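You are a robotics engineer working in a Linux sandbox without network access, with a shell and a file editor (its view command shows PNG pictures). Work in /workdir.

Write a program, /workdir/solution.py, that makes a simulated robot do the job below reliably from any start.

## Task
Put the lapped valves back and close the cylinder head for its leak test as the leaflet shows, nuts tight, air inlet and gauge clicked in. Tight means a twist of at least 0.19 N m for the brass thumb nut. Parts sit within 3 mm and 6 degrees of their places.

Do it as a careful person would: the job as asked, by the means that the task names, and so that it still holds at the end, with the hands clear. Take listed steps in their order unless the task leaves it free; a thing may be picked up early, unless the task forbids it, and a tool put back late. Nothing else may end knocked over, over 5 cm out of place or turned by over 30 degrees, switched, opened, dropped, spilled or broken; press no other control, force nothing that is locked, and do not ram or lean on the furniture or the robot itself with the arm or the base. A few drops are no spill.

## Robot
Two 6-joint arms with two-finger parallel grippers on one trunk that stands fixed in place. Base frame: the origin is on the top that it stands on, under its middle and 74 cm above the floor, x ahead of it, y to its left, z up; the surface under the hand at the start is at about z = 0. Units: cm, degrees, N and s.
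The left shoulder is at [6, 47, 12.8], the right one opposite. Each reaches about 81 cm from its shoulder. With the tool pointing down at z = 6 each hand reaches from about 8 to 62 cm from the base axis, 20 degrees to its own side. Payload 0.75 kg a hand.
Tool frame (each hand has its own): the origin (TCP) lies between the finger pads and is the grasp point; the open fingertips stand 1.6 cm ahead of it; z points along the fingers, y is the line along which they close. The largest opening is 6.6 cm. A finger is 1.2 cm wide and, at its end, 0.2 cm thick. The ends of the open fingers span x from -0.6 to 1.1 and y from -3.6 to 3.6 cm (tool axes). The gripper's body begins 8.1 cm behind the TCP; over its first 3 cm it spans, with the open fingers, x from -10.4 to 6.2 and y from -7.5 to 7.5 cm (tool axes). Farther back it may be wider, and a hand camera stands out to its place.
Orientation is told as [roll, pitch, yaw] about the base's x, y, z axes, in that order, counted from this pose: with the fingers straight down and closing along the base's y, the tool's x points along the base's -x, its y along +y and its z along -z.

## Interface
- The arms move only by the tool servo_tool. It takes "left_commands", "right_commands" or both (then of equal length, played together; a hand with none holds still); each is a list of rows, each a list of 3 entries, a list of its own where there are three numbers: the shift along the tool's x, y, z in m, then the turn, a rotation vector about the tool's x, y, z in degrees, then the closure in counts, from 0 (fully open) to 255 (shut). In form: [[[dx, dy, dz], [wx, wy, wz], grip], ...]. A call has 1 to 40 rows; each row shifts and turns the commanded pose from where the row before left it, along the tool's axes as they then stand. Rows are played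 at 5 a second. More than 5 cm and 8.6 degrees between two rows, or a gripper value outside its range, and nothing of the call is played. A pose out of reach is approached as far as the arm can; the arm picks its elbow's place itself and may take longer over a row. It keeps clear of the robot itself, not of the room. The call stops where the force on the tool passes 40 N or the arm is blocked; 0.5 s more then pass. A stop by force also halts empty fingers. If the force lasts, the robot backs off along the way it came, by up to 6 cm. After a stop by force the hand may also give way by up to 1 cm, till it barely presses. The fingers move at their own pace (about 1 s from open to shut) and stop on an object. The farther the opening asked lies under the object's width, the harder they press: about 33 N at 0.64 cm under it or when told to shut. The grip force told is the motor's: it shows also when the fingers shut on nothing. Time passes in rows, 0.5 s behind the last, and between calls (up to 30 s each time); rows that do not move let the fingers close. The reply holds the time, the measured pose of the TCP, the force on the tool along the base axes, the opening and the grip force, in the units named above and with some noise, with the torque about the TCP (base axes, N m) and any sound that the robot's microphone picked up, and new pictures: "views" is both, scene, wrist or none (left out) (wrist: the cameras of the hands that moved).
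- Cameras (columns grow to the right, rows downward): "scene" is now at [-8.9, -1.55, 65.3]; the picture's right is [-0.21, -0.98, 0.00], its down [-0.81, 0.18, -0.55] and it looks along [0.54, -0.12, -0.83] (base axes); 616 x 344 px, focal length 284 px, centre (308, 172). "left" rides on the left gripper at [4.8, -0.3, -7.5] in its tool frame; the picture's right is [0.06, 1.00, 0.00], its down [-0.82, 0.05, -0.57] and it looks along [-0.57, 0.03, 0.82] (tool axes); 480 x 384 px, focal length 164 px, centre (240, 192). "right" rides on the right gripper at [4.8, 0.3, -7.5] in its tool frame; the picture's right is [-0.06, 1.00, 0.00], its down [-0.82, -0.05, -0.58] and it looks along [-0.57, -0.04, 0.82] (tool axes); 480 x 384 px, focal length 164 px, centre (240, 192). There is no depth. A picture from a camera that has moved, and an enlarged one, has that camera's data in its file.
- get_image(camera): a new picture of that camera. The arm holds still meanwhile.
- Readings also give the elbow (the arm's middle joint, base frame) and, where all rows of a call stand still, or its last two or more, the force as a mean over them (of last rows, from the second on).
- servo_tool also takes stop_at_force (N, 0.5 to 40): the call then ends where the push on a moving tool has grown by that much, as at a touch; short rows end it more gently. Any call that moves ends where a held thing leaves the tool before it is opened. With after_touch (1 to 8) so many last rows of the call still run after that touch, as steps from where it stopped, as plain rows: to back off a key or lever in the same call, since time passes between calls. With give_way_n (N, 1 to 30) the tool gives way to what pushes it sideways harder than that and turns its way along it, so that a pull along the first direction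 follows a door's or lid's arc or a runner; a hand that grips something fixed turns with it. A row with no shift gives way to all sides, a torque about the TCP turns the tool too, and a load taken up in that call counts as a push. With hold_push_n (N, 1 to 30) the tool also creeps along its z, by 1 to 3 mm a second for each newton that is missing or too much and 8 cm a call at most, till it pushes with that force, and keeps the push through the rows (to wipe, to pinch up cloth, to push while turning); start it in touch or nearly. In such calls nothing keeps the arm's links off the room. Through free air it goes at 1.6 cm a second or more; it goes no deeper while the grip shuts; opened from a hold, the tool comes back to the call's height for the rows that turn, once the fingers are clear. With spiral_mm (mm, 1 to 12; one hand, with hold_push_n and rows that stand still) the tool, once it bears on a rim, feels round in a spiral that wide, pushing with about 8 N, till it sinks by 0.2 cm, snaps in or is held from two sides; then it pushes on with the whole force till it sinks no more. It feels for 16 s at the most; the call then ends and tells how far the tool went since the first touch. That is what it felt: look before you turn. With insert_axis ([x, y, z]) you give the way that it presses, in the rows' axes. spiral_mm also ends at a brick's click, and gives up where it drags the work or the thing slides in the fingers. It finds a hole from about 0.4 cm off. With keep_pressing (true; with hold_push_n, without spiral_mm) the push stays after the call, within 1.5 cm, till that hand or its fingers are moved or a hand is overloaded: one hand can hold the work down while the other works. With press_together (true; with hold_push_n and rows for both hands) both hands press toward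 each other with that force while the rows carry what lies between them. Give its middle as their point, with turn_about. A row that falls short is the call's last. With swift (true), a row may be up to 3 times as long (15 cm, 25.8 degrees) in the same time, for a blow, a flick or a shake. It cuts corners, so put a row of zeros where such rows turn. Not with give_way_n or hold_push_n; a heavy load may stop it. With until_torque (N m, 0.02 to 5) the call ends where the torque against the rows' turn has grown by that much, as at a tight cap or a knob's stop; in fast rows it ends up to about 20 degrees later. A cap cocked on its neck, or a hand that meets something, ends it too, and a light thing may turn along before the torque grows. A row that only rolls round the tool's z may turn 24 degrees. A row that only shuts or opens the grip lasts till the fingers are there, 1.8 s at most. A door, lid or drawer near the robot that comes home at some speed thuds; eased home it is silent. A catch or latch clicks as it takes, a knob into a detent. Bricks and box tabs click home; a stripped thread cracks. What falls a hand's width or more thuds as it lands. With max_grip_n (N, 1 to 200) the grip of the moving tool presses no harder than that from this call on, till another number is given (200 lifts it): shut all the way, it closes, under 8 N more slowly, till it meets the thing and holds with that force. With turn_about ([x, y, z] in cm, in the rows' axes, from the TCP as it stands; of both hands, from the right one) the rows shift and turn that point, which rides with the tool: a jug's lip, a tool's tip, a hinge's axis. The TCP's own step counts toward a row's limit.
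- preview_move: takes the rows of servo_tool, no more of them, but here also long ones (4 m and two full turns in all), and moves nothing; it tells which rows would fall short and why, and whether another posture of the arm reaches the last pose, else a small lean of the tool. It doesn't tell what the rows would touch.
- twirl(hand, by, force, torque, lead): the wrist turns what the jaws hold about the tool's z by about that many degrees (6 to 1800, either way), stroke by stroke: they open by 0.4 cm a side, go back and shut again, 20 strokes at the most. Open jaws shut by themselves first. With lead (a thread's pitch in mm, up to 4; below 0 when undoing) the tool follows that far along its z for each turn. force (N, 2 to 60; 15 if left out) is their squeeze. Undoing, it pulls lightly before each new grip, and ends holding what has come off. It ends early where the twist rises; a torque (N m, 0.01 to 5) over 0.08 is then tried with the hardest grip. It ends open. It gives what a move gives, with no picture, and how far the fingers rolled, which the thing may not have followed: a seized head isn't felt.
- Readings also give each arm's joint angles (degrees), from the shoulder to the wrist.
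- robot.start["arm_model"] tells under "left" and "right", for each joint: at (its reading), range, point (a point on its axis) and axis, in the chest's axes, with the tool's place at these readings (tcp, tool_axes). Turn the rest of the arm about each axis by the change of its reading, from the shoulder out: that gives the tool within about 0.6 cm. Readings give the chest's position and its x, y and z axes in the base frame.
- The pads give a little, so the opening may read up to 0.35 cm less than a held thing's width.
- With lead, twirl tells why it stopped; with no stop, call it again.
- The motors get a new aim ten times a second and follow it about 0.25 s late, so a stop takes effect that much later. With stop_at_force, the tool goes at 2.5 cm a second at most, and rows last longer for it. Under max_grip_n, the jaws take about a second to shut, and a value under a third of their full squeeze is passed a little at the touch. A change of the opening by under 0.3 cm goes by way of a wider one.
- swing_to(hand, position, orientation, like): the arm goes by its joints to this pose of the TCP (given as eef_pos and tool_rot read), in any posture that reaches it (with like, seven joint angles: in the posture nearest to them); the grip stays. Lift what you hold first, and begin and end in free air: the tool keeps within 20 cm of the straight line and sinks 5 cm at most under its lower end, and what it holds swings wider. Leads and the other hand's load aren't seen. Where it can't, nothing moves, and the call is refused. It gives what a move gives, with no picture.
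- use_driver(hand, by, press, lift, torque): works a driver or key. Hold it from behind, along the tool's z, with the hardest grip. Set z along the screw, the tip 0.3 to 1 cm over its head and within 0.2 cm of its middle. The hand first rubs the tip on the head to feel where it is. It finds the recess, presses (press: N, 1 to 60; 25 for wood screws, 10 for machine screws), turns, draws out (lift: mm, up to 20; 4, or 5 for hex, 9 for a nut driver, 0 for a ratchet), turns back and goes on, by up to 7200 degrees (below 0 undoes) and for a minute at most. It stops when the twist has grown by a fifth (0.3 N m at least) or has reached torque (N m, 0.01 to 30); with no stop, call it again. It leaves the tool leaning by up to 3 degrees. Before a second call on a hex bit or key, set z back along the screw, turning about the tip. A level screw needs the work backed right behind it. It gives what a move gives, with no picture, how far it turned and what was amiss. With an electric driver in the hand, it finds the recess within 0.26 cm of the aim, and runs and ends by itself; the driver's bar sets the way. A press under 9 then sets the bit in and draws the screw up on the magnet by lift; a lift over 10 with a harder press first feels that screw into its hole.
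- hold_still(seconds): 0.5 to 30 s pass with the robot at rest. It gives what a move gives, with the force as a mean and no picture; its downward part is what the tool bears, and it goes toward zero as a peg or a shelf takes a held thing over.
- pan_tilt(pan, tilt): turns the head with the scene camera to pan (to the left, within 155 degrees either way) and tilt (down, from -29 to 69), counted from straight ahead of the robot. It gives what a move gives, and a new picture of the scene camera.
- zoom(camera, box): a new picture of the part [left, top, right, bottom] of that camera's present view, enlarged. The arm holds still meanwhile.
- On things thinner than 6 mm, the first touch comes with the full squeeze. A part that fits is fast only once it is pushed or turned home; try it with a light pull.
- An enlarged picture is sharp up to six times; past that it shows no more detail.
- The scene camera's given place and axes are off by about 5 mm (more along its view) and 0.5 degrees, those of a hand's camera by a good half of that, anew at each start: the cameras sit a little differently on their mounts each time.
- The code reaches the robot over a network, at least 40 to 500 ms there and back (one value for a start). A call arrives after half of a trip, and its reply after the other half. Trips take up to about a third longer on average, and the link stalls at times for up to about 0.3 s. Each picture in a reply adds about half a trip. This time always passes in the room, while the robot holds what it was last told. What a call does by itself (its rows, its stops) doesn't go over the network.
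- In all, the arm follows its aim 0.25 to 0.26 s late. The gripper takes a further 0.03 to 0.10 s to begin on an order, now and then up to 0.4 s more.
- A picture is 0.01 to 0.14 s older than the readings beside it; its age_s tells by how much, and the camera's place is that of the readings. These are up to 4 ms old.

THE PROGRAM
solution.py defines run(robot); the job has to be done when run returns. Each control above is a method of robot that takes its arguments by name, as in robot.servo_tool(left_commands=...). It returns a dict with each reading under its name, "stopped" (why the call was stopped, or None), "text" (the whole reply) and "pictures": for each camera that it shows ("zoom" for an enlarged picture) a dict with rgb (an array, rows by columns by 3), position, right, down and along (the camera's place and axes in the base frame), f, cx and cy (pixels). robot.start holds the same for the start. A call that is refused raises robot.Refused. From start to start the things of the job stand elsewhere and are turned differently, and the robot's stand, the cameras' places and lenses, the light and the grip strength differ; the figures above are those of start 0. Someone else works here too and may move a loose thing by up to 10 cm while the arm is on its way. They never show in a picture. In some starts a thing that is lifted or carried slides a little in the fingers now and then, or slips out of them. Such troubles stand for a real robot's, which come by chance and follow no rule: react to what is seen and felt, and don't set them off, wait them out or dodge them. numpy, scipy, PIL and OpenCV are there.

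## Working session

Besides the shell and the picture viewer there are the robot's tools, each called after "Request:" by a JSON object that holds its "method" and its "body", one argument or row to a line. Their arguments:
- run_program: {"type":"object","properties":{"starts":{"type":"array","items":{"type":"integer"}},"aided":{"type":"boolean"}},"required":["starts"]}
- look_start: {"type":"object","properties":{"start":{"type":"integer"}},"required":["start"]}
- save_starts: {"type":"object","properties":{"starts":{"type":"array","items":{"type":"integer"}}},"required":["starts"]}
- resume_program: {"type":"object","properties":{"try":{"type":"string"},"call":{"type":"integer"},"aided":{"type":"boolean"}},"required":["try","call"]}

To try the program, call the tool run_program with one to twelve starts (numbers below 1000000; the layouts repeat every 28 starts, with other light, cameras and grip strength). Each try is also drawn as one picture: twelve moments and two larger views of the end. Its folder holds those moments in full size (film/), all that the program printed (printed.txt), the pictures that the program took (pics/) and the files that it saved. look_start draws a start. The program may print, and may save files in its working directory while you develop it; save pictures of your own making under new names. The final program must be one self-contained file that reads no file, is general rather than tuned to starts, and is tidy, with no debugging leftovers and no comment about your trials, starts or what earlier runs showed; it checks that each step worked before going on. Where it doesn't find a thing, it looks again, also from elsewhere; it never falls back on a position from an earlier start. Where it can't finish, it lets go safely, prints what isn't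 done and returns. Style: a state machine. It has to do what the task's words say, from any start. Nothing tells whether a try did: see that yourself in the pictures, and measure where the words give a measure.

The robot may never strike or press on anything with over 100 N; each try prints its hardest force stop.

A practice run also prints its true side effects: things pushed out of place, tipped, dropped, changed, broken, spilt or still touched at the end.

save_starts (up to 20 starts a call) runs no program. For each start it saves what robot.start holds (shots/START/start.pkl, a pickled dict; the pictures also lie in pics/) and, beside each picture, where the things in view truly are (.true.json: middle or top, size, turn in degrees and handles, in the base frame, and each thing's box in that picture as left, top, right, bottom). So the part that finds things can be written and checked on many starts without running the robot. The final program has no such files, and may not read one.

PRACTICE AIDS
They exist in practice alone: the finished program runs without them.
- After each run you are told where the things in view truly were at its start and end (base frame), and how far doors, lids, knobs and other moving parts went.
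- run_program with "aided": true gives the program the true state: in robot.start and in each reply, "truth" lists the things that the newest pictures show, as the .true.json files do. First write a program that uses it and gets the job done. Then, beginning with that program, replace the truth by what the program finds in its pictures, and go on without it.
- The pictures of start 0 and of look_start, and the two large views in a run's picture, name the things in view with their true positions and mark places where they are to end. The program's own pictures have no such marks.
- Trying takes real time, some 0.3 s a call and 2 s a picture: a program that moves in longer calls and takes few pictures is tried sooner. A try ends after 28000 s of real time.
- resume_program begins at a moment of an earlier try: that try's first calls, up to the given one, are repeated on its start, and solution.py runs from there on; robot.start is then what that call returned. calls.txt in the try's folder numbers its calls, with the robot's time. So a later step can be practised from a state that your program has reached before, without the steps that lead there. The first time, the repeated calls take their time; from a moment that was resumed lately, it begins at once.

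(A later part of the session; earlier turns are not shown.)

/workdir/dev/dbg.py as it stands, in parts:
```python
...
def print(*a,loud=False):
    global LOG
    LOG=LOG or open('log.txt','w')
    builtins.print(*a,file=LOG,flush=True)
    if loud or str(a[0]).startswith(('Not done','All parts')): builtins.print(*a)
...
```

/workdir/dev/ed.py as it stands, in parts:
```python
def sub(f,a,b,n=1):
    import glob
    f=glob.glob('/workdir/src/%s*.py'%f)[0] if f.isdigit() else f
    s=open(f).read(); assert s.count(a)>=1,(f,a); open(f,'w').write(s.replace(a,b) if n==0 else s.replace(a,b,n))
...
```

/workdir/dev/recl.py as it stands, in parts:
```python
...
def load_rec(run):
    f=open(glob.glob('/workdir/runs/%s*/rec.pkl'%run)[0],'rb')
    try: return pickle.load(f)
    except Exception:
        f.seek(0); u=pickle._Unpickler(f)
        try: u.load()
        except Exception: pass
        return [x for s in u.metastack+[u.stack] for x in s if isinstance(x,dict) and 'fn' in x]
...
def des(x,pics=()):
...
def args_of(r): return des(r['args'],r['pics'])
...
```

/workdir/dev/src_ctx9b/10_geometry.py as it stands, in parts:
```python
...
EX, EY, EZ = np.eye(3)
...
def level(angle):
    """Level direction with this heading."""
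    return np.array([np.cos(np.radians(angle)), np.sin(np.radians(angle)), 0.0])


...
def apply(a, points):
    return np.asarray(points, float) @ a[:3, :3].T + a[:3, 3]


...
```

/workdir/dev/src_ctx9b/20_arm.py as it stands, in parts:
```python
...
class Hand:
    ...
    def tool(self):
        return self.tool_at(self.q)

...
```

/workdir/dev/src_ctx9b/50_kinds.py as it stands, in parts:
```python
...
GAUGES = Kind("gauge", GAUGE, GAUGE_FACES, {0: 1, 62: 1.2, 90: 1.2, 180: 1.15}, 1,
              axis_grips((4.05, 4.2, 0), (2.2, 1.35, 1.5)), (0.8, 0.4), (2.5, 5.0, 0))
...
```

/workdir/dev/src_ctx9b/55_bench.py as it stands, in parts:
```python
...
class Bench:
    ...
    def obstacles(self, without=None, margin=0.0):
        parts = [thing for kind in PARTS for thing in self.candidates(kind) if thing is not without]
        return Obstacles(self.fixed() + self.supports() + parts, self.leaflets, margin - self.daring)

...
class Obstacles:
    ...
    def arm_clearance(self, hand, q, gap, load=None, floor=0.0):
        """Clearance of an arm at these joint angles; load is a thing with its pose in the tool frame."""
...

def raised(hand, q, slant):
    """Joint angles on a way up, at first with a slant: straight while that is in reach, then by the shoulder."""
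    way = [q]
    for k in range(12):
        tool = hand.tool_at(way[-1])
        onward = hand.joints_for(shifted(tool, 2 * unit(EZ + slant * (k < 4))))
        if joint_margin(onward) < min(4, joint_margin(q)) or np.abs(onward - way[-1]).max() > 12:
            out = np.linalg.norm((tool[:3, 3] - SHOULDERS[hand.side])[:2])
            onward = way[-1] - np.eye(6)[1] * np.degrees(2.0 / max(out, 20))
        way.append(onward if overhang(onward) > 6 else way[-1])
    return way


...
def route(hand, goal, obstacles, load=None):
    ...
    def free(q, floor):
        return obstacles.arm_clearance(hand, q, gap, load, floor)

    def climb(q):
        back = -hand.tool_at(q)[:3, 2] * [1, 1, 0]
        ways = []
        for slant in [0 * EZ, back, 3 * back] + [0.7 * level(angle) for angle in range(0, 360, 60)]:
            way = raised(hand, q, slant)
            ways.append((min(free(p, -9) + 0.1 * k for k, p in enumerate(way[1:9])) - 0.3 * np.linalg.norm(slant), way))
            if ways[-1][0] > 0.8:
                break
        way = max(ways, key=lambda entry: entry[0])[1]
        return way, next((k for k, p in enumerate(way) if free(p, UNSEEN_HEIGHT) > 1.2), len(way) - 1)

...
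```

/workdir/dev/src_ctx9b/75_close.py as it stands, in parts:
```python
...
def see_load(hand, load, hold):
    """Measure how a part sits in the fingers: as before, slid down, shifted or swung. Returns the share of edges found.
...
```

```bash
cd /workdir; cat src/80_plan.py; cat src/20_arm.py
```

```text
# --------------------------------------------------------------------------------------------
# Planning: which hand takes a thing, and how, so that it can also put it in its place
# --------------------------------------------------------------------------------------------


class Seat:
    """A place for a part, in the head's frame.

    heights, over that place: where the hand looks before it goes in, where the part is lined up,
    where it first meets what guides it, and the highest and lowest at which it is let go.
    leans: the least, best and greatest lean of the hand from the part's axis.
    evidence: the share of the part's edges that must show when it is there.
    """

    def __init__(self, name, kind, placed, heights, leans, pad=PAD_MIDDLE, grips=None):
        self.name, self.kind, self.pose, self.leans, self.pad, self.grips = name, kind, placed, leans, pad, grips
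        self.look, self.hover, self.entry, self.highest, self.lowest = heights
        self.evidence = 0.3 if kind in (DOWELS, NUTS, *PLUGS) else 0.5

    def holds(self, thing):
        leans = [lean for lean in np.arange(-135, 136, 7.5) if self.leans[0] <= lean <= self.leans[2]]
        yield from self.kind.holds(thing.pose, leans, self.pad, self.grips)
        if self not in SEATS:
            yield from self.kind.end_holds(thing.pose, self.pad)

    def lean_cost(self, hold):
        if self.leans[1] is None:
            return 0
        foot_hidden = self.kind is GAUGES and 15 <= hold.lean <= 45
        return min(((hold.lean - self.leans[1]) / 25) ** 2, 2 + abs(hold.lean) / 60) + foot_hidden


VALVE_HEIGHTS, PORT_HEIGHTS = (8.0, 4.9, 4.0, 3.3, 2.1), (2.1, 1.5, 1.1, 0, 0)
SEATS = ([Seat("large valve", LARGE, pose([1.35, 0.3, -7.6]), VALVE_HEIGHTS, (35, 60, 100), grips=1),
          Seat("small valve", SMALL, pose([-1.25, 0.3, -7.6]), VALVE_HEIGHTS, (35, 60, 100), grips=1)]
         + [Seat(f"dowel {k + 1}", DOWELS, pose([x, y, -0.7]), (4.3, 3.7, 3.3, 2.4, 1.2), (-10, 18, 55))
            for k, (x, y) in enumerate(DOWEL_STUDS)]
         + [Seat("seal", SEALS, pose(), (3.65, 3.05, 2.6, 1.2, 0.6), (-30, 8, 50)),
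            Seat("plate", PLATES, pose([0, 0, 0.3]), (3.4, 2.8, 2.3, 0, 0), (-20, 0, 30))]
         + [Seat(f"thumb nut {k + 1}", NUTS, pose([x, y, 1.5]), (2.1, 1.5, 1.1, 0.7, 0.7), (0, 0, 0), 0.1, 1)
            for k, (x, y) in enumerate(STUDS)]
         + [Seat("air inlet", INLETS, pose([*PORTS[0], 2.0]), PORT_HEIGHTS, (-45, 5, 100)),
            Seat("gauge", GAUGES, pose([*PORTS[1], 2.0]), PORT_HEIGHTS, (-45, 0, 100))])
STEPS = SEATS[:6] + 3 * SEATS[6:10] + SEATS[10:]
LOOK_BACK, BARRED, DETOUR = 6.0, 50.0, 4.0


class Plan:
    def __init__(self, cost, hand, thing, hold, seat):
        self.cost, self.hand, self.thing, self.hold, self.seat = cost, hand, thing, hold, seat


def cheapest(plans):
    return min((plan for plan in plans if plan is not None), key=lambda plan: plan.cost, default=None)


def backed(tool, distance):
    return tool @ pose([0, 0, -distance])


def lifted(tool):
    return shifted(backed(tool, 1.5), 0.7 * EZ)


def open_gap(width):
    return min(width + 1.4, FULL_GAP)


def passage_cost(hand, stops, obstacles):
    """What it costs to pass through these (tool pose, gap); over BARRED where that cannot be done."""
    joints = [hand.joints_for(tool) for tool, _ in stops]
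    margin = min(joint_margin(q) for q in joints)
    if margin < 3 or np.abs(np.diff(joints, axis=0)).max(initial=0) > 45:
        return BARRED + 3 + max(3 - margin, 0)
    free = 2.5
    for q, (tool, gap) in zip(joints, stops):
        free = min(free, obstacles.arm_clearance(hand, q, gap, floor=-0.35))
        if free < 0.12 or apply(tool, finger_points(gap))[:, 2].min() < 0.05:
            return BARRED + 2 + 10 * max(0.12 - free, 0)
    posture = (joints[0][3] / 110) ** 2 + (joints[0][5] / 220) ** 2 + 0.05 * max(45 - joints[0][2], 0)
    return 4 * max(0.7 - free, 0) + 0.2 * max(1.5 - free, 0) + 0.08 * max(15 - margin, 0) + posture


def take_cost(hand, thing, hold, obstacles):
    tool, gap = thing.pose @ hold.tool, open_gap(hold.width)
    if thing.kind.shape.distance(apply(hold.tool, finger_points(hold.width + 0.5))).min() < 0.08:
        return BARRED
    stops = [(tool, gap), (backed(tool, 1.5), gap), (backed(tool, 3.5), gap), (backed(tool, LOOK_BACK), FULL_GAP),
             (lifted(tool), hold.width)]
    return passage_cost(hand, stops, obstacles)


def best_fitting(hand, seat, grip, width, head, obstacles):
    """The cheapest way to seat a part that has the tool at pose grip: (cost, spin, height to let go at)."""
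    best = np.inf, 0, seat.highest
    for spin in range(0, 360, 15) if seat.kind.round else (0,):
        tool = head @ seat.pose @ flat(0, 0, 0, spin) @ grip
        askew = 6 * tool[2, 1] ** 2
        for height in np.arange(seat.lowest, seat.highest + 0.01, 0.3):
            low = shifted(tool, EZ * height)
            stops = [(low, min(width + 0.7, FULL_GAP)), (shifted(tool, EZ * seat.entry), width),
                     (shifted(tool, EZ * (seat.look + 1)), width), (backed(low, 2), min(width + 0.7, FULL_GAP))]
            extra = askew + 0.7 * (height - seat.lowest)
            if extra >= best[0]:
                break
            best = min(best, (passage_cost(hand, stops, obstacles) + extra, spin, height))
    return best


def direct_plan(hands, thing, seat, head, obstacles, bound=BARRED):
    """The cheapest plan under a bound that takes the thing straight to a seat, or None."""
    best, fittings = None, {}
    options = [(hold.cost + seat.lean_cost(hold) + 2 * (hand.side == "left"), hand, hold)
               for hold in seat.holds(thing) for hand in hands]
    for cost, hand, hold in sorted(options, key=lambda option: option[0]):
        if cost + min([fitting for fitting in fittings.values() if best] or [0]) >= bound:
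            break
        key = hand.side, hold.style if thing.kind.round else id(hold)
        if cost + fittings.get(key, 0) < bound:
            cost += take_cost(hand, thing, hold, obstacles)
            if cost < bound and key not in fittings:
                fittings[key] = best_fitting(hand, seat, hold.tool, hold.width, head, obstacles)[0]
            if cost + fittings.get(key, 0) < bound:
                bound = cost + fittings[key]
                best = Plan(bound, hand, thing, hold, seat)
    return best


def free_spot(bench, kind, side, obstacles):
    """A spot of bare bench top in front of the robot, handy for that side's arm and for the right one."""
    spots = np.array([[x, y, 1.0] for x in np.arange(9, 19, 1.5) for y in np.arange(-30, 12, 1.5)])
    room = np.min([thing.distance(spots) for thing in obstacles.things + ROBOT_FEET], 0) - kind.radius
    headroom = np.min([thing.distance(spots + 8 * EZ) for thing in (obstacles.things[0], ROBOT_FEET[2])], 0)
    reach = [np.linalg.norm((spots - SHOULDERS[arm])[:, :2], axis=1) for arm in (side, "right")]
    return spots[np.argmax(np.minimum(room, 4) + 0.4 * np.minimum(headroom, 13)
                           - 0.2 * sum(np.maximum(np.abs(r - 38) - 10, 0) for r in reach))] * [1, 1, 0]


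def bench_seat(bench, kind, placed):
    return Seat("bench", kind, inverse(bench.head) @ placed, (2.0, 1.0, 0, 0, 0), (-135, None, 135))


def way_station(bench, hand, load, width):
    """The handiest place on the bench to lay down what a hand holds."""
    kind, obstacles = load.kind, bench.obstacles()
    spot = free_spot(bench, kind, hand.side, obstacles)
    seats = [bench_seat(bench, kind, flat(*spot, angle) @ kind.lying(tilt))
             for tilt in kind.tilts if tilt in (0, 90) or kind in VALVES for angle in range(-135, 181, 45)]
    return min(seats, key=lambda seat: best_fitting(hand, seat, load.into, width, bench.head, obstacles)[0])


def stopovers(bench, thing, seat, hands, obstacles):
    """Places on the bench for a part on its way to a seat, each with what the rest of the way costs."""
    kind, found = thing.kind, []
    tilts = [tilt for tilt in kind.tilts if kind in VALVES or tilt == 0 or tilt == 90 and thing.tilt > 45]
    for hand, tilt in itertools.product(hands, tilts):
        spot = free_spot(bench, kind, hand.side, obstacles)
        for angle in (0,) if kind.round and tilt == 0 else range(-135, -44, 45) if kind.round else range(0, 360, 45):
            placed = flat(*spot, angle) @ kind.lying(tilt)
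            onward = direct_plan(hands[:1], Thing(kind, placed), seat, bench.head, obstacles, 12)
            helps = tilt == 90 and (thing.tilt > 120 or np.linalg.norm(thing.middle - spot) > 6)
            rest = onward.cost if onward else 12 if helps else None
            if rest is not None:
                found.append((rest, hand, bench_seat(bench, kind, placed)))
    return sorted(found, key=lambda entry: entry[0])


def detour(hands, thing, seat, bench, best=None):
    """The best plan that takes a thing to a handier place on the bench, if it beats the best one so far."""
    obstacles = bench.obstacles(thing)
    for rest, hand, stop in stopovers(bench, thing, seat, hands, obstacles):
        bound = (BARRED if best is None else best.cost) - rest - DETOUR
        plan = direct_plan([hand], thing, stop, bench.head, obstacles, bound)
        if plan is not None:
            plan.cost += rest + DETOUR
            best = plan
    return best


def plan_for(hands, thing, seat, bench):
    """The best first move that brings a thing toward a seat: straight there, or by way of the bench."""
    best = direct_plan(hands, thing, seat, bench.head, bench.obstacles(thing))
    return best if best is not None and best.cost < 2 * DETOUR else detour(hands, thing, seat, bench, best)


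def clearing_plan(hands, thing, bench):
    """A plan that takes a small part out of the way of this one, or None."""
    seats = {seat.kind: seat for seat in SEATS if seat.kind.round}
    return cheapest(detour(hands, other, seats[kind], bench) for kind in seats for other in bench.candidates(kind)
                    if other is not thing and other.merit > 0.45 and other.distance(thing.corners).min() < 3.5)
# --------------------------------------------------------------------------------------------
# The arms
# --------------------------------------------------------------------------------------------

SHOULDERS = {"left": np.array([6.0, 47.0, 12.8]), "right": np.array([6.0, -47.0, 12.8])}
MOUNTS = {"left": pose([4.752, -0.277, -7.449], turn([-28.081, -26.451, 83.616])),
          "right": pose([4.745, 0.293, -7.526], turn([-26.878, -28.518, 90.198]))}
UPPER_ARM, FOREARM, WRIST_TO_TCP = np.array([6.0, 0.0, 30.0]), 30.0, 19.974
JOINT_RANGE = np.array([[-170, -100, 14, -170, 12, -170], [170, 66, 172, 170, 122, 170]], float)
FULL_GAP = 6.6


def forward(side, q):
    """Tool pose for the six joint angles."""
    upper = turn(EZ * q[0]) @ turn(EY * q[1])
    fore = upper @ turn(EY * q[2])
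    tool = fore @ turn(EZ * q[3]) @ turn(EY * q[4]) @ turn(EZ * q[5])
    return pose(SHOULDERS[side] + upper @ UPPER_ARM + fore[:, 2] * FOREARM + tool[:, 2] * WRIST_TO_TCP, tool)


def backward(side, tool):
    """Joint angles for a tool pose; a wrist out of reach gives the stretched arm."""
    wrist = tool[:3, 3] - tool[:3, 2] * WRIST_TO_TCP - SHOULDERS[side]
    out, upper = np.hypot(wrist[0], wrist[1]), np.linalg.norm(UPPER_ARM)
    bend = np.arccos(np.clip((wrist @ wrist - upper ** 2 - FOREARM ** 2) / (2 * upper * FOREARM), -1, 1))
    lean = np.arctan2(out, wrist[2]) - np.arctan2(FOREARM * np.sin(bend), upper + FOREARM * np.cos(bend))
    crook = np.arctan2(UPPER_ARM[0], UPPER_ARM[2])
    q = np.degrees([np.arctan2(wrist[1], wrist[0]), lean - crook, bend + crook])
    m = (turn(EZ * q[0]) @ turn(EY * (q[1] + q[2]))).T @ tool[:3, :3]
    return np.r_[q, np.degrees([np.arctan2(m[1, 2], m[0, 2]), np.arccos(np.clip(m[2, 2], -1, 1)),
                                np.arctan2(m[2, 1], -m[2, 0])])]


def overhang(q):
    """How far the wrist stands out from the shoulder's upright axis, on which the arm has no heading."""
    return (turn(EY * q[1]) @ UPPER_ARM)[0] + FOREARM * np.sin(np.radians(q[1] + q[2]))


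def joint_margin(q):
    """Degrees left to the nearest limit; below 0 the pose is out of reach."""
    return float(min((q - JOINT_RANGE[0]).min(), (JOINT_RANGE[1] - q).min(), 3 * (overhang(q) - 6)))


def counts(gap):
    """The grip value for an opening."""
    return int(np.clip(round(255 * (1 - gap / FULL_GAP) + 2), 0, 255)) if gap < FULL_GAP else 0


def read_pose(reply, side):
    rotation = Rotation.from_euler("xyz", reply[side + "_tool_rot"], degrees=True).as_matrix()
    return pose(reply[side + "_eef_pos"], rotation @ TOOL_DOWN)


class Interrupted(Exception):
    """A move was stopped or fell short."""


class Hand:
    """One arm. Poses are true ones: the readings are corrected by what calibration has found.

    Each joint sticks till its command leads by a certain lag, which is added to the commands.
    Every move tells a little about three things for each joint: the lag's middle, its half width,
    and where the command itself lies, which is not told and is lost when a move is stopped.
    """

    LAG = np.array([[0.0, -0.7, -0.45, 0.0, 0.0, 0.0], [0.2, 0.6, 0.45, 0.3, 0.25, 0.3]]).T
    LOADED = np.array([0.1, 1.0, 0.7, 0.2, 0.3, 0.05])

    def __init__(self, robot, side):
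        self.robot, self.side = robot, side
        self.errors = np.zeros(19)
        self.grip, self.heard, self.white, self.wariness = 0, "", None, 0.0
        self.reply = robot.start
        self.q = backward(side, read_pose(robot.start, side))
        self.lag = self.LAG.copy()
        self.command = self.q + self.lag[:, 0]
        self.doubt = np.array([np.diag([0.2 * load, 0.5 * width, width]) ** 2 for load, width in zip(self.LOADED, self.LAG[:, 1])])
        self.way, self.run_up = np.zeros(6), np.zeros(6)

    def true_joints(self, q, errors=None):
        errors = self.errors if errors is None else errors
        upper, fore = np.sin(np.radians([q[1] + 11.3, q[1] + q[2]]))
        tool = np.sin(np.radians(q[1] + q[2] + q[4]))
        sag = np.array([0, errors[6] * upper + errors[7] * fore, errors[8] * fore, 0, errors[9] * tool, 0])
        return q + errors[:6] + sag

    def links(self, q):
        """Points along the upper arm and the forearm."""
        q = self.true_joints(q)
        upper = turn(EZ * q[0]) @ turn(EY * q[1])
        shoulder = SHOULDERS[self.side] + self.errors[16:]
        elbow = shoulder + upper @ UPPER_ARM
        wrist = elbow + upper @ turn(EY * q[2])[:, 2] * FOREARM
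        return np.vstack([np.linspace(shoulder, elbow, 9)[3:], np.linspace(elbow, wrist, 12)])

    def joints_for(self, tool):
        wanted = backward(self.side, shifted(tool, -self.errors[16:]))
        q = wanted
        for _ in range(3):
            q = q + wanted - self.true_joints(q)
        return q

    def mount(self, errors=None):
        return nudged(MOUNTS[self.side], (self.errors if errors is None else errors)[10:16])

    def picture_joints(self, picture):
        return backward(self.side, camera_pose(picture) @ inverse(MOUNTS[self.side]))

    def tool_at(self, q, errors=None):
        errors = self.errors if errors is None else errors
        return shifted(forward(self.side, self.true_joints(q, errors)), errors[16:])

    @property
    def tool(self):
        return self.tool_at(self.q)

    @property
    def gap(self):
        return self.reply[self.side + "_finger_gap"]

    @property
    def force(self):
        return np.array(self.reply[self.side + "_force"])

    @property
    def twist(self):
        """Torque with which the hand turns clockwise, seen from above."""
        return self.reply[self.side + "_torque"][2]

    def note(self, reply, learn=True):
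        q = backward(self.side, read_pose(reply, self.side))
        moved = q - self.q
        self.reply, self.q = reply, q
        travel = np.abs(moved[1:3]).sum()
        self.doubt[:, 0, 0] += self.LOADED ** 2 * ((0.006 * travel) ** 2 + 4e-4)
        self.doubt[:, 2, 2] += min(self.doubt[:, 2, 2].max() * (np.abs(moved[:5]).max() / 120) ** 2, 1.0)
        surprises = self.command - q - self.lag[:, 0] - self.way * self.lag[:, 1]
        telling = (moved * self.way > 0.12) | (self.run_up > 2.5) | (self.run_up > 0) & (surprises * self.way > 0.2)
        for j in np.flatnonzero(learn & (self.way != 0) & telling):
            h, surprise = np.array([1.0, self.way[j], -1.0]), surprises[j]
            spread = h @ self.doubt[j] @ h + 0.1 ** 2
            gain = self.doubt[j] @ h / (spread * max(1.0, abs(surprise) / (3 * np.sqrt(spread))))
            self.lag[j] += gain[:2] * surprise
            self.command[j] += gain[2] * surprise
            self.doubt[j] -= np.outer(gain, h @ self.doubt[j])
        self.run_up = np.zeros(6)

    def lose_track(self):
        """After a call that moved the command by itself, take it to lie where the arm rests."""
        middle, width = self.lag.T
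        reset = "now the measured one" in self.reply["text"]
        self.command = self.q + (np.clip(0, middle - width, middle + width) if reset else middle)
        self.doubt[:, 2, 2] += np.array([0.7, 0.7, 0.7, 1.0, 1.0, 3.0]) ** 2
        self.way = np.zeros(6)

    def send(self, rows, command, learn, **options):
        """Play rows that take the command to these joint angles."""
        reply = self.robot.servo_tool(**{self.side + "_commands": rows}, **options)
        short = "out of reach" in reply["text"]
        self.command = command.copy()
        self.heard += reply["text"].partition("heard:")[2].partition("\n")[0]
        self.note(reply, learn and not (short or reply["stopped"]))
        if short or reply["stopped"]:
            missed = np.linalg.norm(difference(forward(self.side, self.q), forward(self.side, command - self.lag[:, 0]))[:3])
            self.lose_track()
            if reply["stopped"] or missed > 1.0:
                raise Interrupted(reply["stopped"] or "out of reach")

    def play(self, commands, learn=True):
        """Send joint commands as rows."""
        rows, reached = [], [self.command]
        for q in commands:
            start = reached[-1]
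            step = difference(forward(self.side, start), forward(self.side, q))
            parts = int(max(np.linalg.norm(step[:3]) / 4.5, np.linalg.norm(step[3:]) / 7.8)) + 1
            for here in np.linspace(start, q, parts + 1)[1:]:
                step = difference(forward(self.side, reached[-1]), forward(self.side, here))
                rows.append([(step[:3] / 100).tolist(), step[3:].tolist(), self.grip])
                reached.append(here)
        for first in range(0, len(rows), 40):
            self.send(rows[first:first + 40], reached[min(first + 40, len(rows))], learn and first + 40 >= len(rows))

    def roll(self, angle, gap, learn=False, **options):
        """Set the fingers, then turn the last joint alone."""
        self.grip, count = counts(gap), int(abs(angle) / 23.9) + 1
        rows = [[[0, 0, 0], [0, 0, float(part)], self.grip] for part in [0] + [angle / count] * count]
        self.way = np.eye(6)[5] * np.sign(angle)
        self.send(rows, self.command + np.eye(6)[5] * angle, learn, **options)

    def follow(self, path, **options):
        """Follow joint angles, leading each joint by its lag in the way that it has to go."""
        commands, before, lead = [], self.q, self.command - self.q
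        self.way, self.run_up = np.zeros(6), np.zeros(6)
        for q in path:
            going = np.abs(q - before) > 0.05
            self.run_up = np.where(going, self.run_up * (self.way == np.sign(q - before)) + np.abs(q - before), self.run_up)
            self.way = np.where(going, np.sign(q - before), self.way)
            lead = np.where(going, self.lag[:, 0] + self.way * self.lag[:, 1], lead)
            before = np.where(going, q, before)
            commands.append(before + lead)
        self.play(commands, **options)

    def line(self, target, speed=2.5, **options):
        """Move straight to a pose, by so many cm a row."""
        start = self.tool
        step = difference(start, target)
        count = int(max(np.linalg.norm(step[:3]) / speed, np.linalg.norm(step[3:]) / (2.5 * speed))) + 1
        self.follow([self.joints_for(nudged(start, step * k / count)) for k in range(1, count + 1)], **options)

    def reach(self, target, within, speed=2.5):
        """Move straight to a pose, and correct till the TCP is near enough to it."""
        for _ in range(3):
            self.line(target, speed)
            error = difference(self.tool, target)
            if np.linalg.norm(error[:3]) < within and np.linalg.norm(error[3:]) < 6 * within:
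                break

    def slopes(self, point):
        """How far a point of the tool goes for a degree of each joint."""
        here = apply(self.tool, point)
        return np.array([apply(self.tool_at(self.q + 0.1 * step), point) - here for step in np.eye(6)]).T / 0.1

    def inch(self, change, **options):
        """Turn some joints a little; the others are left to stick where they are."""
        way = np.sign(change)
        fresh = self.q + change + self.lag[:, 0] + 0.85 * way * self.lag[:, 1]
        onward = self.command + change
        command = np.where(way == 0, self.command, np.where(way == self.way, onward, fresh))
        self.way = np.where(way == 0, self.way, way)
        self.play([command], **options)

    def trim(self, point, goal, within):
        """Bring a point of the tool to where the shoulder alone will sink it to a goal.

        The joints move in jerks of about a millimetre, so it may take several tries.
        """
        way_down = self.slopes(point)[:, 1]
        onto_level = np.c_[np.eye(2), -way_down[:2] / way_down[2]]
        for _ in range(10):
            error = onto_level @ (goal - apply(self.tool, point))
            if np.linalg.norm(error) <= within:
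                break
            slopes = onto_level @ self.slopes(point)
            joints = next((c for c in ([0, 4], [0, 2]) if np.linalg.svd(slopes[:, c])[1][-1] > 0.17), [0, 2])
            change = np.zeros(6)
            change[joints] = np.linalg.lstsq(slopes[:, joints], error, rcond=0.05)[0]
            self.inch(change * (np.abs(change) * np.linalg.norm(slopes, axis=0) > 0.55 * within))

    def sink(self, point, depth):
        """Lower a point of the tool by the shoulder alone, which leaves the other joints as trimmed."""
        self.inch(np.eye(6)[1] * -depth / self.slopes(point)[2, 1], learn=False)

    def set_gap(self, gap):
        self.grip = counts(gap)
        self.play([self.command], learn=False)
```

```bash
cd /workdir; cat dev/ed.py dev/b.sh dev/sum.sh; cd dev; python3 - <<'E'
from ed import *
sub('55','''def raised(hand, q, slant):''','''def raised(hand, q, slant, steps):''')
sub('55','''slant * (k < 4))))''','''slant * (k < steps))))''')
sub('55','''        ways = []
        for slant in [0 * EZ, back, 3 * back] + [0.7 * level(angle) for angle in range(0, 360, 60)]:
            way = raised(hand, q, slant)
            ways.append((min(free(p, -9) + 0.1 * k for k, p in enumerate(way[1:9])) - 0.3 * np.linalg.norm(slant), way))
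''','''        slants = [(slant, 4) for slant in [0 * EZ, back, 3 * back] + [0.7 * level(angle) for angle in range(0, 360, 60)]]
        ways = []
        for slant, steps in slants + [(20 * level(angle), 2) for angle in range(0, 360, 45)]:
            way = raised(hand, q, slant, steps)
            room = min(free(p, -9) + 0.1 * k for k, p in enumerate(way[1:9]))
            ways.append((room - 0.3 * min(np.linalg.norm(slant), 3), way))
''')
E
cat > u2.py <<'E'
from recl import *
rec=load_rec('045_start234')
r=[r for r in rec if r['fn']=='see_load' and r['n']==75][0]
hand,load,hold=args_of(r); see_load(hand,load,hold)
c=[x for x in rec if x['fn']=='choose' and x['n']<=75][-1]
bench=des(c['args'])[0]; bench.loose=[t for t in bench.loose if t.kind is not GAUGES]
ob=bench.obstacles(); print('head',bench.head[:3,3],'tool',hand.tool[:3,3],hand.tool[:3,2],'load',apply(hand.tool,load.middle))
back=-hand.tool[:3,2]*[1,1,0]
for slant,st in [(0*EZ,4),(back,4),(3*back,4)]+[(0.7*level(a),4) for a in range(0,360,60)]+[(20*level(a),2) for a in range(0,360,45)]:
    way=raised(hand,hand.q,slant,st)
    print(slant[:2],np.array([ob.arm_clearance(hand,p,hand.gap,load,-9) for p in way[:9]]))
E
cd ..; dev/b.sh d; cd dev; python3 u2.py
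```

```text
def sub(f,a,b,n=1):
    import glob
    f=glob.glob('/workdir/src/%s*.py'%f)[0] if f.isdigit() else f
    s=open(f).read(); assert s.count(a)>=1,(f,a); open(f,'w').write(s.replace(a,b) if n==0 else s.replace(a,b,n))
def between(f,a,b,new):
    import glob
    f=glob.glob('/workdir/src/%s*.py'%f)[0] if f.isdigit() else f
    s=open(f).read(); i=s.index(a); j=s.index(b,i+1) if b else len(s); open(f,'w').write(s[:i]+new+s[j:])
#!/bin/bash
# build solution.py: b.sh (clean) or b.sh d [extra files] (with the development wrapper)
cd /workdir
python3 - "$@" <<'P'
import sys,glob
parts=[open(f).read().rstrip('\n') for f in sorted(glob.glob('src/*.py'))]
s='\n\n\n'.join(parts)+'\n'
if len(sys.argv)>1: s+=open('dev/dbg.py').read()+''.join(open(f).read() for f in sys.argv[2:])
open('solution.py','w').write(s)
P
python3 -m py_compile solution.py && python3 -c "import solution" && (python3 -m pyflakes solution.py 2>/dev/null; true)
#!/bin/bash
for d in /workdir/runs/$1_*; do L=$d/log.txt; echo "== ${d##*/}: $(grep -c '^SEARCH' $L) search, $(grep -c '^INSERT' $L) insert, $(grep -c '^VERIFY' $L) verify, $(grep -c '^SET_DOWN' $L) setdown, $(grep -c '^TIGHTEN' $L) tighten, $(tail -2 $L | head -1)"; grep -E "NOT FOUND|look2 False|GAP WRONG|HEARD|REFUSED|^[a-z_]+: " $L | cut -c1-110; done
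head [ 28.46 -15.39  10.2 ] tool [ 37.63 -13.23   7.11] [-0.36 -0.1  -0.93] load [ 37.48 -13.27   4.44]
[0. 0.] [ 0.17 -0.1  -0.45 -0.37  1.63  2.5   2.5   2.5   2.5 ]
[0.36 0.1 ] [ 0.17 -0.22  0.36  1.08  2.2   2.5   2.5   2.5   2.5 ]
[1.08 0.3 ] [ 0.17 -0.37  0.4   2.    2.5   2.5   2.5   2.5   2.5 ]
[0.7 0. ] [ 0.17 -0.46  0.07  1.96  2.5   2.5   2.5   2.5   2.5 ]
[0.35 0.61] [ 0.17 -0.46  0.06  1.36  1.82  2.5   2.5   2.5   2.5 ]
[-0.35  0.61] [ 0.17 -0.46 -0.22 -0.19  0.3   0.95  1.38  2.5   2.5 ]
[-0.7  0. ] [ 0.17 -0.46 -0.77 -0.84 -1.39 -0.57 -0.17  0.    1.59]
[-0.35 -0.61] [ 0.17 -0.23 -0.22 -0.19  0.02  0.31  0.81  1.85  2.5 ]
[ 0.35 -0.61] [ 0.17 -0.23  0.11  1.28  2.12  2.5   2.5   2.5   2.5 ]
[20.  0.] [0.17 0.07 1.51 1.52 1.82 2.5  2.5  2.5  2.5 ]
[14.14 14.14] [0.17 0.09 0.76 0.74 1.25 2.02 2.5  2.5  2.5 ]
[ 0. 20.] [ 0.17 -0.16  0.11  0.53  1.05  1.87  2.5   2.5   2.5 ]
[-14.14  14.14] [ 0.17 -0.51 -1.9  -1.52 -0.92 -0.23  0.05  0.38  1.53]
[-20.   0.] [ 0.17 -1.09 -3.07 -2.47 -1.48 -0.88 -0.29  0.23  0.43]
[-14.14 -14.14] [ 0.17 -0.5  -1.9  -1.52 -0.92 -0.4   0.15  0.42  1.67]
[ -0. -20.] [ 0.17 -0.48 -0.11 -0.06 -0.03 -0.06  1.93  2.5   2.5 ]
[ 14.14 -14.14] [0.17 0.05 1.12 1.03 1.45 2.07 2.5  2.5  2.5 ]
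```

```bash
cd /workdir/dev; python3 - <<'E'
from ed import *
sub('55','''ways.append((room - 0.3 * min(np.linalg.norm(slant), 3), way))''','''ways.append((min(room, 4 * room) - 0.3 * min(np.linalg.norm(slant), 1.5), way))''')
sub('55','''    """Joint angles on a way up, at first with a slant: straight while that is in reach, then by the shoulder."""''','''    """Joint angles on a way up, its first steps slanted: straight while that is in reach, then by the shoulder."""''')
E
grep -n "raised(" ../src/*.py; grep -n "NUT_SOFT" ../src/*.py; sed -n 1,200p dbg.py; grep -n -A40 "^SCREW" ../runs/045_start239/log.txt | head -90
```

```text
../src/55_bench.py:151:def raised(hand, q, slant, steps):
../src/55_bench.py:183:            way = raised(hand, q, slant, steps)
../src/90_job.py:8:STROKE_END, NUT_OPEN, NUT_SOFT, NUT_FINGERTIPS = 160, 3.0, 2.0, 2.3
../src/90_job.py:270:                hand.roll(STROKE_END - hand.command[5], NUT_SOFT, until_torque=SEATED_TWIST)
../src/90_job.py:275:            if hand.gap < NUT_SOFT + 0.1:
../src/90_job.py:313:            if hand.gap < NUT_SOFT + 0.1 or self.off_nut() > 0.45:


# ======== development wrapper ========
import pickle, time, traceback, builtins
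np.set_printoptions(precision=2,suppress=True,linewidth=200)
G=dict(job=None,n=0,views=[],t0=time.time(),calls=0,rec=[],pics=[],truth=[],state='')
LOG=None
def print(*a,loud=False):
    global LOG
    LOG=LOG or open('log.txt','w')
    builtins.print(*a,file=LOG,flush=True)
    if loud or str(a[0]).startswith(('Not done','All parts')): builtins.print(*a)
def F(v): return '['+' '.join('%.2f'%x for x in np.ravel(v))+']'
def show(tag,view,items,scale=1):
    m=(255*(view.rgb/255.)**0.8).astype(np.uint8)
    m[view.hidden>0]=(m[view.hidden>0]*0.8+np.array([0,0,30])).astype(np.uint8)
    cols=[(0,255,0),(255,0,255),(0,255,255),(255,255,0),(255,0,0)]
    for k,(shape,T) in enumerate(items):
        for u in outline(shape,T,view)[1]:
            cv2.circle(m,tuple(int(v) for v in np.rint(u*16)),10,cols[k%5],-1,cv2.LINE_AA,4)
    cv2.imwrite('d%03d_%s.jpg'%(G['n'],tag),m[...,::-1],[cv2.IMWRITE_JPEG_QUALITY,85]); G['n']+=1
    return 'd%d'%(G['n']-1)
def ser(x):
    if isinstance(x,Thing): return ('T',x.kind.name,x.pose.copy(),x.merit,x.near)
    if isinstance(x,Kind): return ('K',x.name)
    if isinstance(x,Bench): return ('B',{k:ser(v) for k,v in vars(x).items() if k!='spots'})
    if isinstance(x,Hand): return ('H',x.side,x.q.copy(),x.errors.copy(),x.gap,x.white)
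    if isinstance(x,Hold): return ('O',dict(vars(x)))
    if isinstance(x,View): return ('V',cv2.imencode('.png',x.rgb)[1],cv2.imencode('.png',x.hidden)[1],x.f,x.centre,x.camera)
    if isinstance(x,list): return [ser(v) for v in x]
    if isinstance(x,tuple): return ('U',[ser(v) for v in x])
    return x.copy() if isinstance(x,np.ndarray) else x
def wrap_fn(name,after,before=None,record=True):
    old=globals()[name]
    def new(*a,**k):
        b=before(*a,**k) if before else None
        if record: args=ser(list(a)); first=len(G['pics']); n=G['n']
        r=old(*a,**k); after(r,b,*a,**k)
        if record: G['rec'].append(dict(fn=name,n=n,args=args,pics=G['pics'][first:],truth=G['truth'],state=G['state']))
        return r
    globals()[name]=new
def true_off(kind,middle):
    key=kind.name.split()[-1]
    c=[np.array(x['centre']) for x in G['truth'] if key==x['name'].split()[-1] and 'centre' in x]
    return ' true'+F(min((p-middle for p in c),key=np.linalg.norm)) if c else ''
wrap_fn('snapshot',lambda r,b,*a,**k:G['views'].append(r) or G['views'].__delitem__(slice(0,-3)),record=False)
def _a(r,b,hand,bench,thing):
    v,s=r
    if s is None: print('   look: NOT FOUND',thing.kind.name,F(thing.middle),true_off(thing.kind,thing.middle),show('look',v,[(thing.kind.shape,thing.pose)]))
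    else: print('   look',s.kind.name,'d',F(s.middle-thing.middle),'z %.2f tilt %.0f merit %.2f'%(s.middle[2],s.tilt,s.merit),show('look',v,[(s.kind.shape,s.pose)]))
wrap_fn('see_part',_a)
def _a(r,b,hand,bench,thing,v1):
    v=G['views'][-1]
    print('   look2',r,F(thing.middle-b),'%.2f'%fit(thing.kind.shape,thing.pose,[v],leeway(.01,.01),(2,))[1],true_off(thing.kind,thing.middle),show('look2',v,[(thing.kind.shape,thing.pose)]))
wrap_fn('see_part_again',_a,lambda h,b,t,v:t.middle.copy())
def _a(r,b,hand,load,hold):
    v=G['views'][-1]
    print('   held',F(apply(load.pose,hold.centre)-apply(b,hold.centre)),F(turn_of(load.pose@inverse(b))),'%.2f gap %.2f'%(r,hand.gap),true_off(load.kind,apply(hand.tool,load.middle)),show('held',v,[(load.kind.shape,hand.tool@load.pose)]))
wrap_fn('see_load',_a,lambda h,l,o:l.pose.copy())
def _a(r,b,hand,bench,screen):
    v,H=r; shape=Group([bench.assembly()],[(screen.kind.shape,inverse(bench.head)@screen.pose)]); G['site']=r
    if G['state']=='verify': return
    print('   site',F(difference(bench.head,H)),'%.2f n%d'%(fit(shape,H,[v],leeway(.01,.01),(2,))[1],len(outline(shape,H,v)[0])),show('site',v,[(shape,H)]))
wrap_fn('see_head',_a)
def _a(r,b,hand,bench,kind,place,*rest):
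    v,H=G['site']
    print('   fitted',F(difference(place,r[0])),'%.2f'%r[1],true_off(kind,apply(H@r[0],kind.middle)),show('fitted',v,[(Group([kind.shape],[(bench.assembly(),inverse(r[0]))]),H@r[0])]))
wrap_fn('see_fitted',_a)
def _a(r,b,bench,view,white,near):
    new=[t for t in bench.loose if t not in b]
    print('   seen',' | '.join('%s %s t%.0f %.2f'%(t.kind.name,F(t.middle),t.tilt,t.merit) for t in new),'leaf %.1f'%bench.leaflets[1].min(),show('seen',view,[(t.kind.shape,t.pose) for t in new+bench.boards]))
wrap_fn('take_in',_a,lambda bench,*a:list(bench.loose))
def wrap_method(cls,name,after):
    old=getattr(cls,name)
    def new(self,*a,**k):
        try: return old(self,*a,**k)
        finally: after(self,*a,**k)
    setattr(cls,name,new)
def where(tag):
    j=G['job']; h=j.hand; s='   %s'%tag
    if j.load is not None and j.target is not None:
        now=h.tool@j.load.pose; s+=' %s tilt %.1f'%(F(apply(inverse(j.target),now[:3,3]) if j.target[2,2]>0.9 else now[:3,3]-j.target[:3,3]),angle_between(now[:3,2],j.target[:3,2]))
    print(s,'F',F(h.force),h.heard[-12:] if G['state']=='click' else '')
wrap_method(Hand,'trim',lambda s,*a:where('trim'))
wrap_method(Hand,'sink',lambda s,*a:where('sunk'))
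wrap_method(Job,'lower_to',lambda s,h,*a:where('down %.1f'%h))
def _l(s,target,*a,**k):
    e=difference(s.tool,target)
    if np.linalg.norm(e[:3])>0.35 or np.linalg.norm(e[3:])>2: print('   line off',F(e),'lag',F(s.lag[:,0]),F(s.lag[:,1]))
wrap_method(Hand,'line',_l)
def _r(s,angle,gap,**k):
    if angle>0: print('   roll %d q5 %.1f tip %s tw %.2f gap %.2f %.0fN'%(angle,s.q[5],F(apply(s.tool,[0,0,1.6])-G['job'].target[:3,3]),s.twist,s.gap,s.reply[s.side+'_grip_force']),F(s.force),'STOP' if s.reply['stopped'] else '')
wrap_method(Hand,'roll',_r)
def _c(s):
    m=s.misfit(s.hand.errors)
    print('   cal',s.hand.side,len(s.of_fingers),len(s.of_head),'rms %.2f'%np.sqrt(np.mean(m**2)),F(s.hand.errors),s.hand.white)
wrap_method(Calibration,'run',_c)
def state_wrap(name):
    old=getattr(Job,name)
    def new(self):
        G['job']=self; G['state']=name
        t=max(h.reply['clock'] for h in self.hands)
        print('%s t=%.0f c=%d real=%.0f'%(name.upper(),t,G['calls'],time.time()-G['t0']))
        if name=='grasp':
            h=self.hand; p=self.plan; print('   at',F(apply(inverse(h.tool),apply(p.thing.pose,p.hold.centre))-apply(inverse(p.hold.tool),p.hold.centre)),F(h.force))
        if name=='choose': G['rec'].append(dict(fn='choose',n=G['n'],call=G['calls'],args=ser([self.bench,self.hands]),todo=[s.name for s in self.todo],pics=[],truth=G['truth']))
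        try: r=old(self)
        except Interrupted: print('   text:',[l for l in self.hand.reply['text'].split('\n') if not l.startswith(('left_','right_','chest','head','clock'))],F(self.hand.tool[:3,3]),F(self.hand.q),F(self.hand.force)); raise
        except self.robot.Refused as e: print('   REFUSED',e); raise
        except Exception: print(traceback.format_exc(),loud=True); raise
        if name=='choose' and self.plan is not None and r in (State.APPROACH,State.CALIBRATE):
            p=self.plan; print('   plan %s %s -> %s %s lean %.0f z%.1f depth %.2f cost %.1f'%(p.thing.kind.name,F(p.thing.middle),p.seat.name,p.hand.side,p.hold.lean,p.hold.centre[2],p.hold.style[2],p.cost))
        if name=='grasp' and self.load is None: print('   GAP WRONG')
        if t>G.get('limit',1700) or time.time()-G['t0']>2400: print('Not done: dev time limit at',name,len(self.todo),'left'); return State.END
        return r
    setattr(Job,name,new)
for _s in State:
    if _s is not State.END: state_wrap(_s.name.lower())
class Counted:
    def __init__(s,r): s.r=r; s.start=r.start; s.Refused=r.Refused
    def __getattr__(s,n):
        def f(**k):
            G['calls']+=1; r=getattr(s.r,n)(**k)
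            if r.get('truth'): G['truth']=r['truth']['things'] if isinstance(r['truth'],dict) else r['truth']
            if n=='zoom' and k['camera']!='scene':
                p=dict(r['pictures']['zoom']); p['rgb']=cv2.imencode('.png',p['rgb'])[1]; G['pics'].append(p)
            if n=='hold_still' and G['state']=='tighten': print('      still %.2f'%r['right_torque'][2])
            if 'heard' in r.get('text','') and G['state']!='click': print('   HEARD',r['text'].partition('heard')[2].split('\n')[0])
            return r
        return f
def run(robot):
    cv2.setNumThreads(1)
    try: Job(Counted(robot)).run()
    finally: pickle.dump(G['rec'],open('rec.pkl','wb'))
159:SCREW t=284 c=192 real=283
160-   roll 151 q5 159.1 tip [-0.09 -0.11 2.61] tw 0.07 gap 2.29 21N [-5.20 -6.40 5.20] 
161-   line off [-0.17 0.01 0.40 -0.02 -0.83 0.04] lag [-0.04 -0.58 -0.48 0.14 0.18 -0.00] [0.11 0.70 0.48 0.21 0.31 0.23]
162-   roll 320 q5 159.3 tip [-0.01 0.18 2.58] tw 0.00 gap 2.27 10N [3.40 5.90 0.50] 
163-   roll 319 q5 159.1 tip [-0.06 -0.05 2.09] tw 0.07 gap 2.30 12N [-2.00 -2.40 0.40] 
164-   roll 320 q5 159.1 tip [-0.03 0.11 2.24] tw 0.04 gap 2.25 10N [4.60 5.60 -5.40] 
165-   roll 320 q5 159.1 tip [-0.04 0.05 2.38] tw 0.02 gap 2.32 10N [3.60 4.00 0.20] 
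166-   roll 320 q5 159.1 tip [-0.04 0.02 2.39] tw 0.01 gap 2.32 10N [2.90 5.50 0.60] 
167-   roll 320 q5 159.2 tip [-0.06 -0.03 2.42] tw 0.07 gap 2.28 10N [0.60 -0.30 0.30] 
168-   roll 320 q5 36.1 tip [-0.02 -0.00 2.50] tw -0.11 gap 2.31 10N [1.40 2.50 1.40] STOP
169-TIGHTEN t=343 c=210 real=324
170-   roll 3 q5 37.2 tip [-0.03 -0.00 2.50] tw 0.36 gap 2.29 20N [-0.40 -1.90 0.40] 
171-      still 0.29
172-      still 0.19
173-      still 0.21
174-   roll 3 q5 40.9 tip [-0.03 -0.01 2.49] tw 0.28 gap 2.29 21N [3.20 2.10 -0.20] 
175-      still 0.18
176-      still 0.19
177-      still 0.20
178-   roll 3 q5 44.2 tip [-0.05 -0.00 2.49] tw 0.34 gap 2.30 21N [-1.90 -2.10 1.10] 
179-      still 0.29
180-      still 0.22
181-      still 0.21
182-   roll 3 q5 47.9 tip [-0.05 -0.00 2.49] tw 0.31 gap 2.30 21N [0.60 -0.20 0.00] 
183-      still 0.22
184-      still 0.21
185-      still 0.21
186-   roll 3 q5 51.8 tip [-0.07 -0.01 2.50] tw 0.26 gap 2.30 21N [1.90 2.10 -0.20] 
187-   roll 3 q5 55.6 tip [-0.08 -0.01 2.50] tw 0.12 gap 2.29 20N [1.60 1.60 1.00] 
188-   roll 3 q5 59.1 tip [-0.09 0.00 2.50] tw 0.18 gap 2.27 20N [-0.50 -0.70 -0.30] 
189-   roll 3 q5 62.3 tip [-0.08 0.01 2.50] tw 0.13 gap 2.21 20N [3.90 3.00 2.40] 
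190-   roll 3 q5 65.1 tip [-0.09 -0.00 2.50] tw 0.30 gap 2.21 20N [4.70 6.60 4.20] 
191-      still 0.20
192-      still 0.21
193-      still 0.19
194-   roll 3 q5 68.2 tip [-0.10 0.00 2.50] tw 0.34 gap 2.27 21N [0.50 1.60 1.00] 
195-      still 0.31
196-      still 0.31
197-      still 0.24
198-   roll 3 q5 72.2 tip [-0.11 -0.01 2.51] tw 0.29 gap 2.28 20N [-1.20 -3.50 0.20] 
199-   roll 3 q5 75.6 tip [-0.11 0.00 2.51] tw 0.33 gap 2.32 21N [-3.30 -5.00 -1.00] 
--
223:SCREW t=404 c=269 real=406
224-   roll 137 q5 159.0 tip [-0.10 -0.14 2.48] tw 0.09 gap 2.22 21N [-11.80 -15.50 8.60] 
225-   roll 320 q5 159.3 tip [-0.05 0.11 2.11] tw 0.07 gap 2.29 10N [3.60 6.80 -3.90] 
226-   roll 319 q5 159.4 tip [-0.05 0.07 2.29] tw 0.03 gap 2.33 13N [1.70 1.40 -0.40] 
227-   roll 320 q5 159.3 tip [-0.06 0.07 2.38] tw 0.04 gap 2.30 10N [1.90 2.70 -0.20] 
228-   roll 319 q5 159.5 tip [-0.04 0.09 2.45] tw 0.01 gap 2.27 9N [-8.30 -8.70 -0.10] 
229-   roll 320 q5 159.3 tip [-0.04 0.14 2.33] tw 0.07 gap 2.34 10N [-1.40 -2.80 -3.70] 
230-   roll 319 q5 159.3 tip [-0.08 -0.05 2.26] tw 0.06 gap 2.29 10N [-7.80 -9.00 0.80] 
231-   roll 319 q5 158.2 tip [-0.11 -0.06 2.26] tw 0.20 gap 2.30 12N [7.50 10.60 0.10] 
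232-   roll 319 q5 -95.1 tip [0.86 -0.53 2.35] tw 0.01 gap 1.96 0N [0.40 0.50 -0.30] STOP
233-   text: ["right joints allow a turn about the tool's z of: [270.0, -80.0]", 'stopped in row 6 (right hand): the held thing left the tool; the commanded pose is now the measured one'] [32.72 -17.24 15.64] [50.47 8.91 92.85 -4.99 77.76 -95.09] [0.40 0.50 -0.30]
234-screw: stopped in row 6 (right hand): the held thing left the tool; the commanded pose is now the measured one
235-RECOVER t=477 c=292 real=459
236:SCREW t=478 c=293 real=461
237-   line off [0.01 0.00 0.65 -0.41 -0.04 0.22] lag [-0.03 -0.83 -0.37 0.13 0.19 0.00] [0.12 0.70 0.44 0.17 0.30 0.21]
238-   line off [0.05 -0.01 0.54 -0.29 -0.18 0.22] lag [-0.03 -0.82 -0.36 0.13 0.19 0.00] [0.12 0.70 0.44 0.17 0.30 0.22]
239-   roll 318 q5 -44.3 tip [0.50 -1.51 2.30] tw -0.02 gap 1.90 0N [-3.30 -4.20 0.30] STOP
240-TIGHTEN t=487 c=300 real=470
241-   line off [0.01 0.28 0.41 -0.39 0.26 0.37] lag [-0.03 -0.81 -0.36 0.13 0.19 0.00] [0.12 0.70 0.44 0.18 0.30 0.22]
242-   roll 3 q5 -155.1 tip [0.24 0.13 2.50] tw 0.10 gap 2.25 21N [0.20 -1.00 3.40] 
243-   roll 3 q5 -151.8 tip [0.26 0.13 2.47] tw 0.16 gap 2.25 21N [2.00 1.80 4.60] 
244-   roll 3 q5 -148.3 tip [0.27 0.11 2.47] tw 0.18 gap 2.20 21N [1.70 -0.20 4.60] 
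245-   roll 3 q5 -145.0 tip [0.27 0.09 2.46] tw 0.18 gap 2.20 21N [3.10 2.80 7.00] 
246-   roll 3 q5 -141.9 tip [0.28 0.09 2.45] tw 0.24 gap 2.20 21N [5.10 2.60 8.40] 
247-   roll 3 q5 -138.8 tip [0.30 0.08 2.44] tw 0.26 gap 2.20 21N [3.80 1.70 6.40] 
248-      still 0.22
249-      still 0.23
250-      still 0.18
251-   roll 3 q5 -134.5 tip [0.35 0.06 2.43] tw 0.02 gap 2.23 21N [3.00 3.60 8.40] 
252-   roll 3 q5 -130.4 tip [0.45 0.00 2.42] tw 0.04 gap 2.16 20N [0.70 0.10 6.20] 
253-   roll 3 q5 -127.3 tip [0.51 -0.03 2.43] tw 0.19 gap 2.12 20N [-2.30 -7.10 1.10] 
254-TIGHTEN t=506 c=318 real=502
255-   roll 3 q5 -158.5 tip [0.03 0.04 2.36] tw 0.20 gap 2.31 21N [-1.80 -4.00 2.30] 
256-   roll 3 q5 -154.8 tip [0.01 0.03 2.36] tw 0.19 gap 2.28 21N [-2.00 -3.30 3.40] 
257-   roll 3 q5 -151.3 tip [0.02 0.03 2.35] tw 0.20 gap 2.27 21N [-0.60 -0.60 4.30] 
258-   roll 3 q5 -147.5 tip [0.02 0.02 2.35] tw 0.18 gap 2.28 21N [-0.10 0.00 3.50] 
259-   roll 3 q5 -144.5 tip [0.03 0.01 2.34] tw 0.21 gap 2.22 21N [-2.10 -3.30 2.40] 
260-   roll 3 q5 -141.3 tip [0.03 0.01 2.33] tw 0.35 gap 2.22 21N [-3.10 -5.10 2.90] 
261-      still 0.30
262-      still 0.22
263-      still 0.24
264-   roll 3 q5 -138.1 tip [0.05 0.01 2.33] tw 0.30 gap 2.24 21N [1.80 2.10 9.30] 
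265-      still 0.31
266-      still 0.29
267-      still 0.22
268-   roll 3 q5 -134.7 tip [0.10 0.00 2.30] tw 0.29 gap 2.25 21N [4.70 3.30 8.20] 
269-   roll 3 q5 -131.1 tip [0.14 0.00 2.30] tw 0.28 gap 2.29 20N [3.00 0.90 7.30] 
270-   roll 3 q5 -127.2 tip [0.12 -0.01 2.32] tw 0.29 gap 2.31 21N [-2.00 -3.70 2.70] 
```

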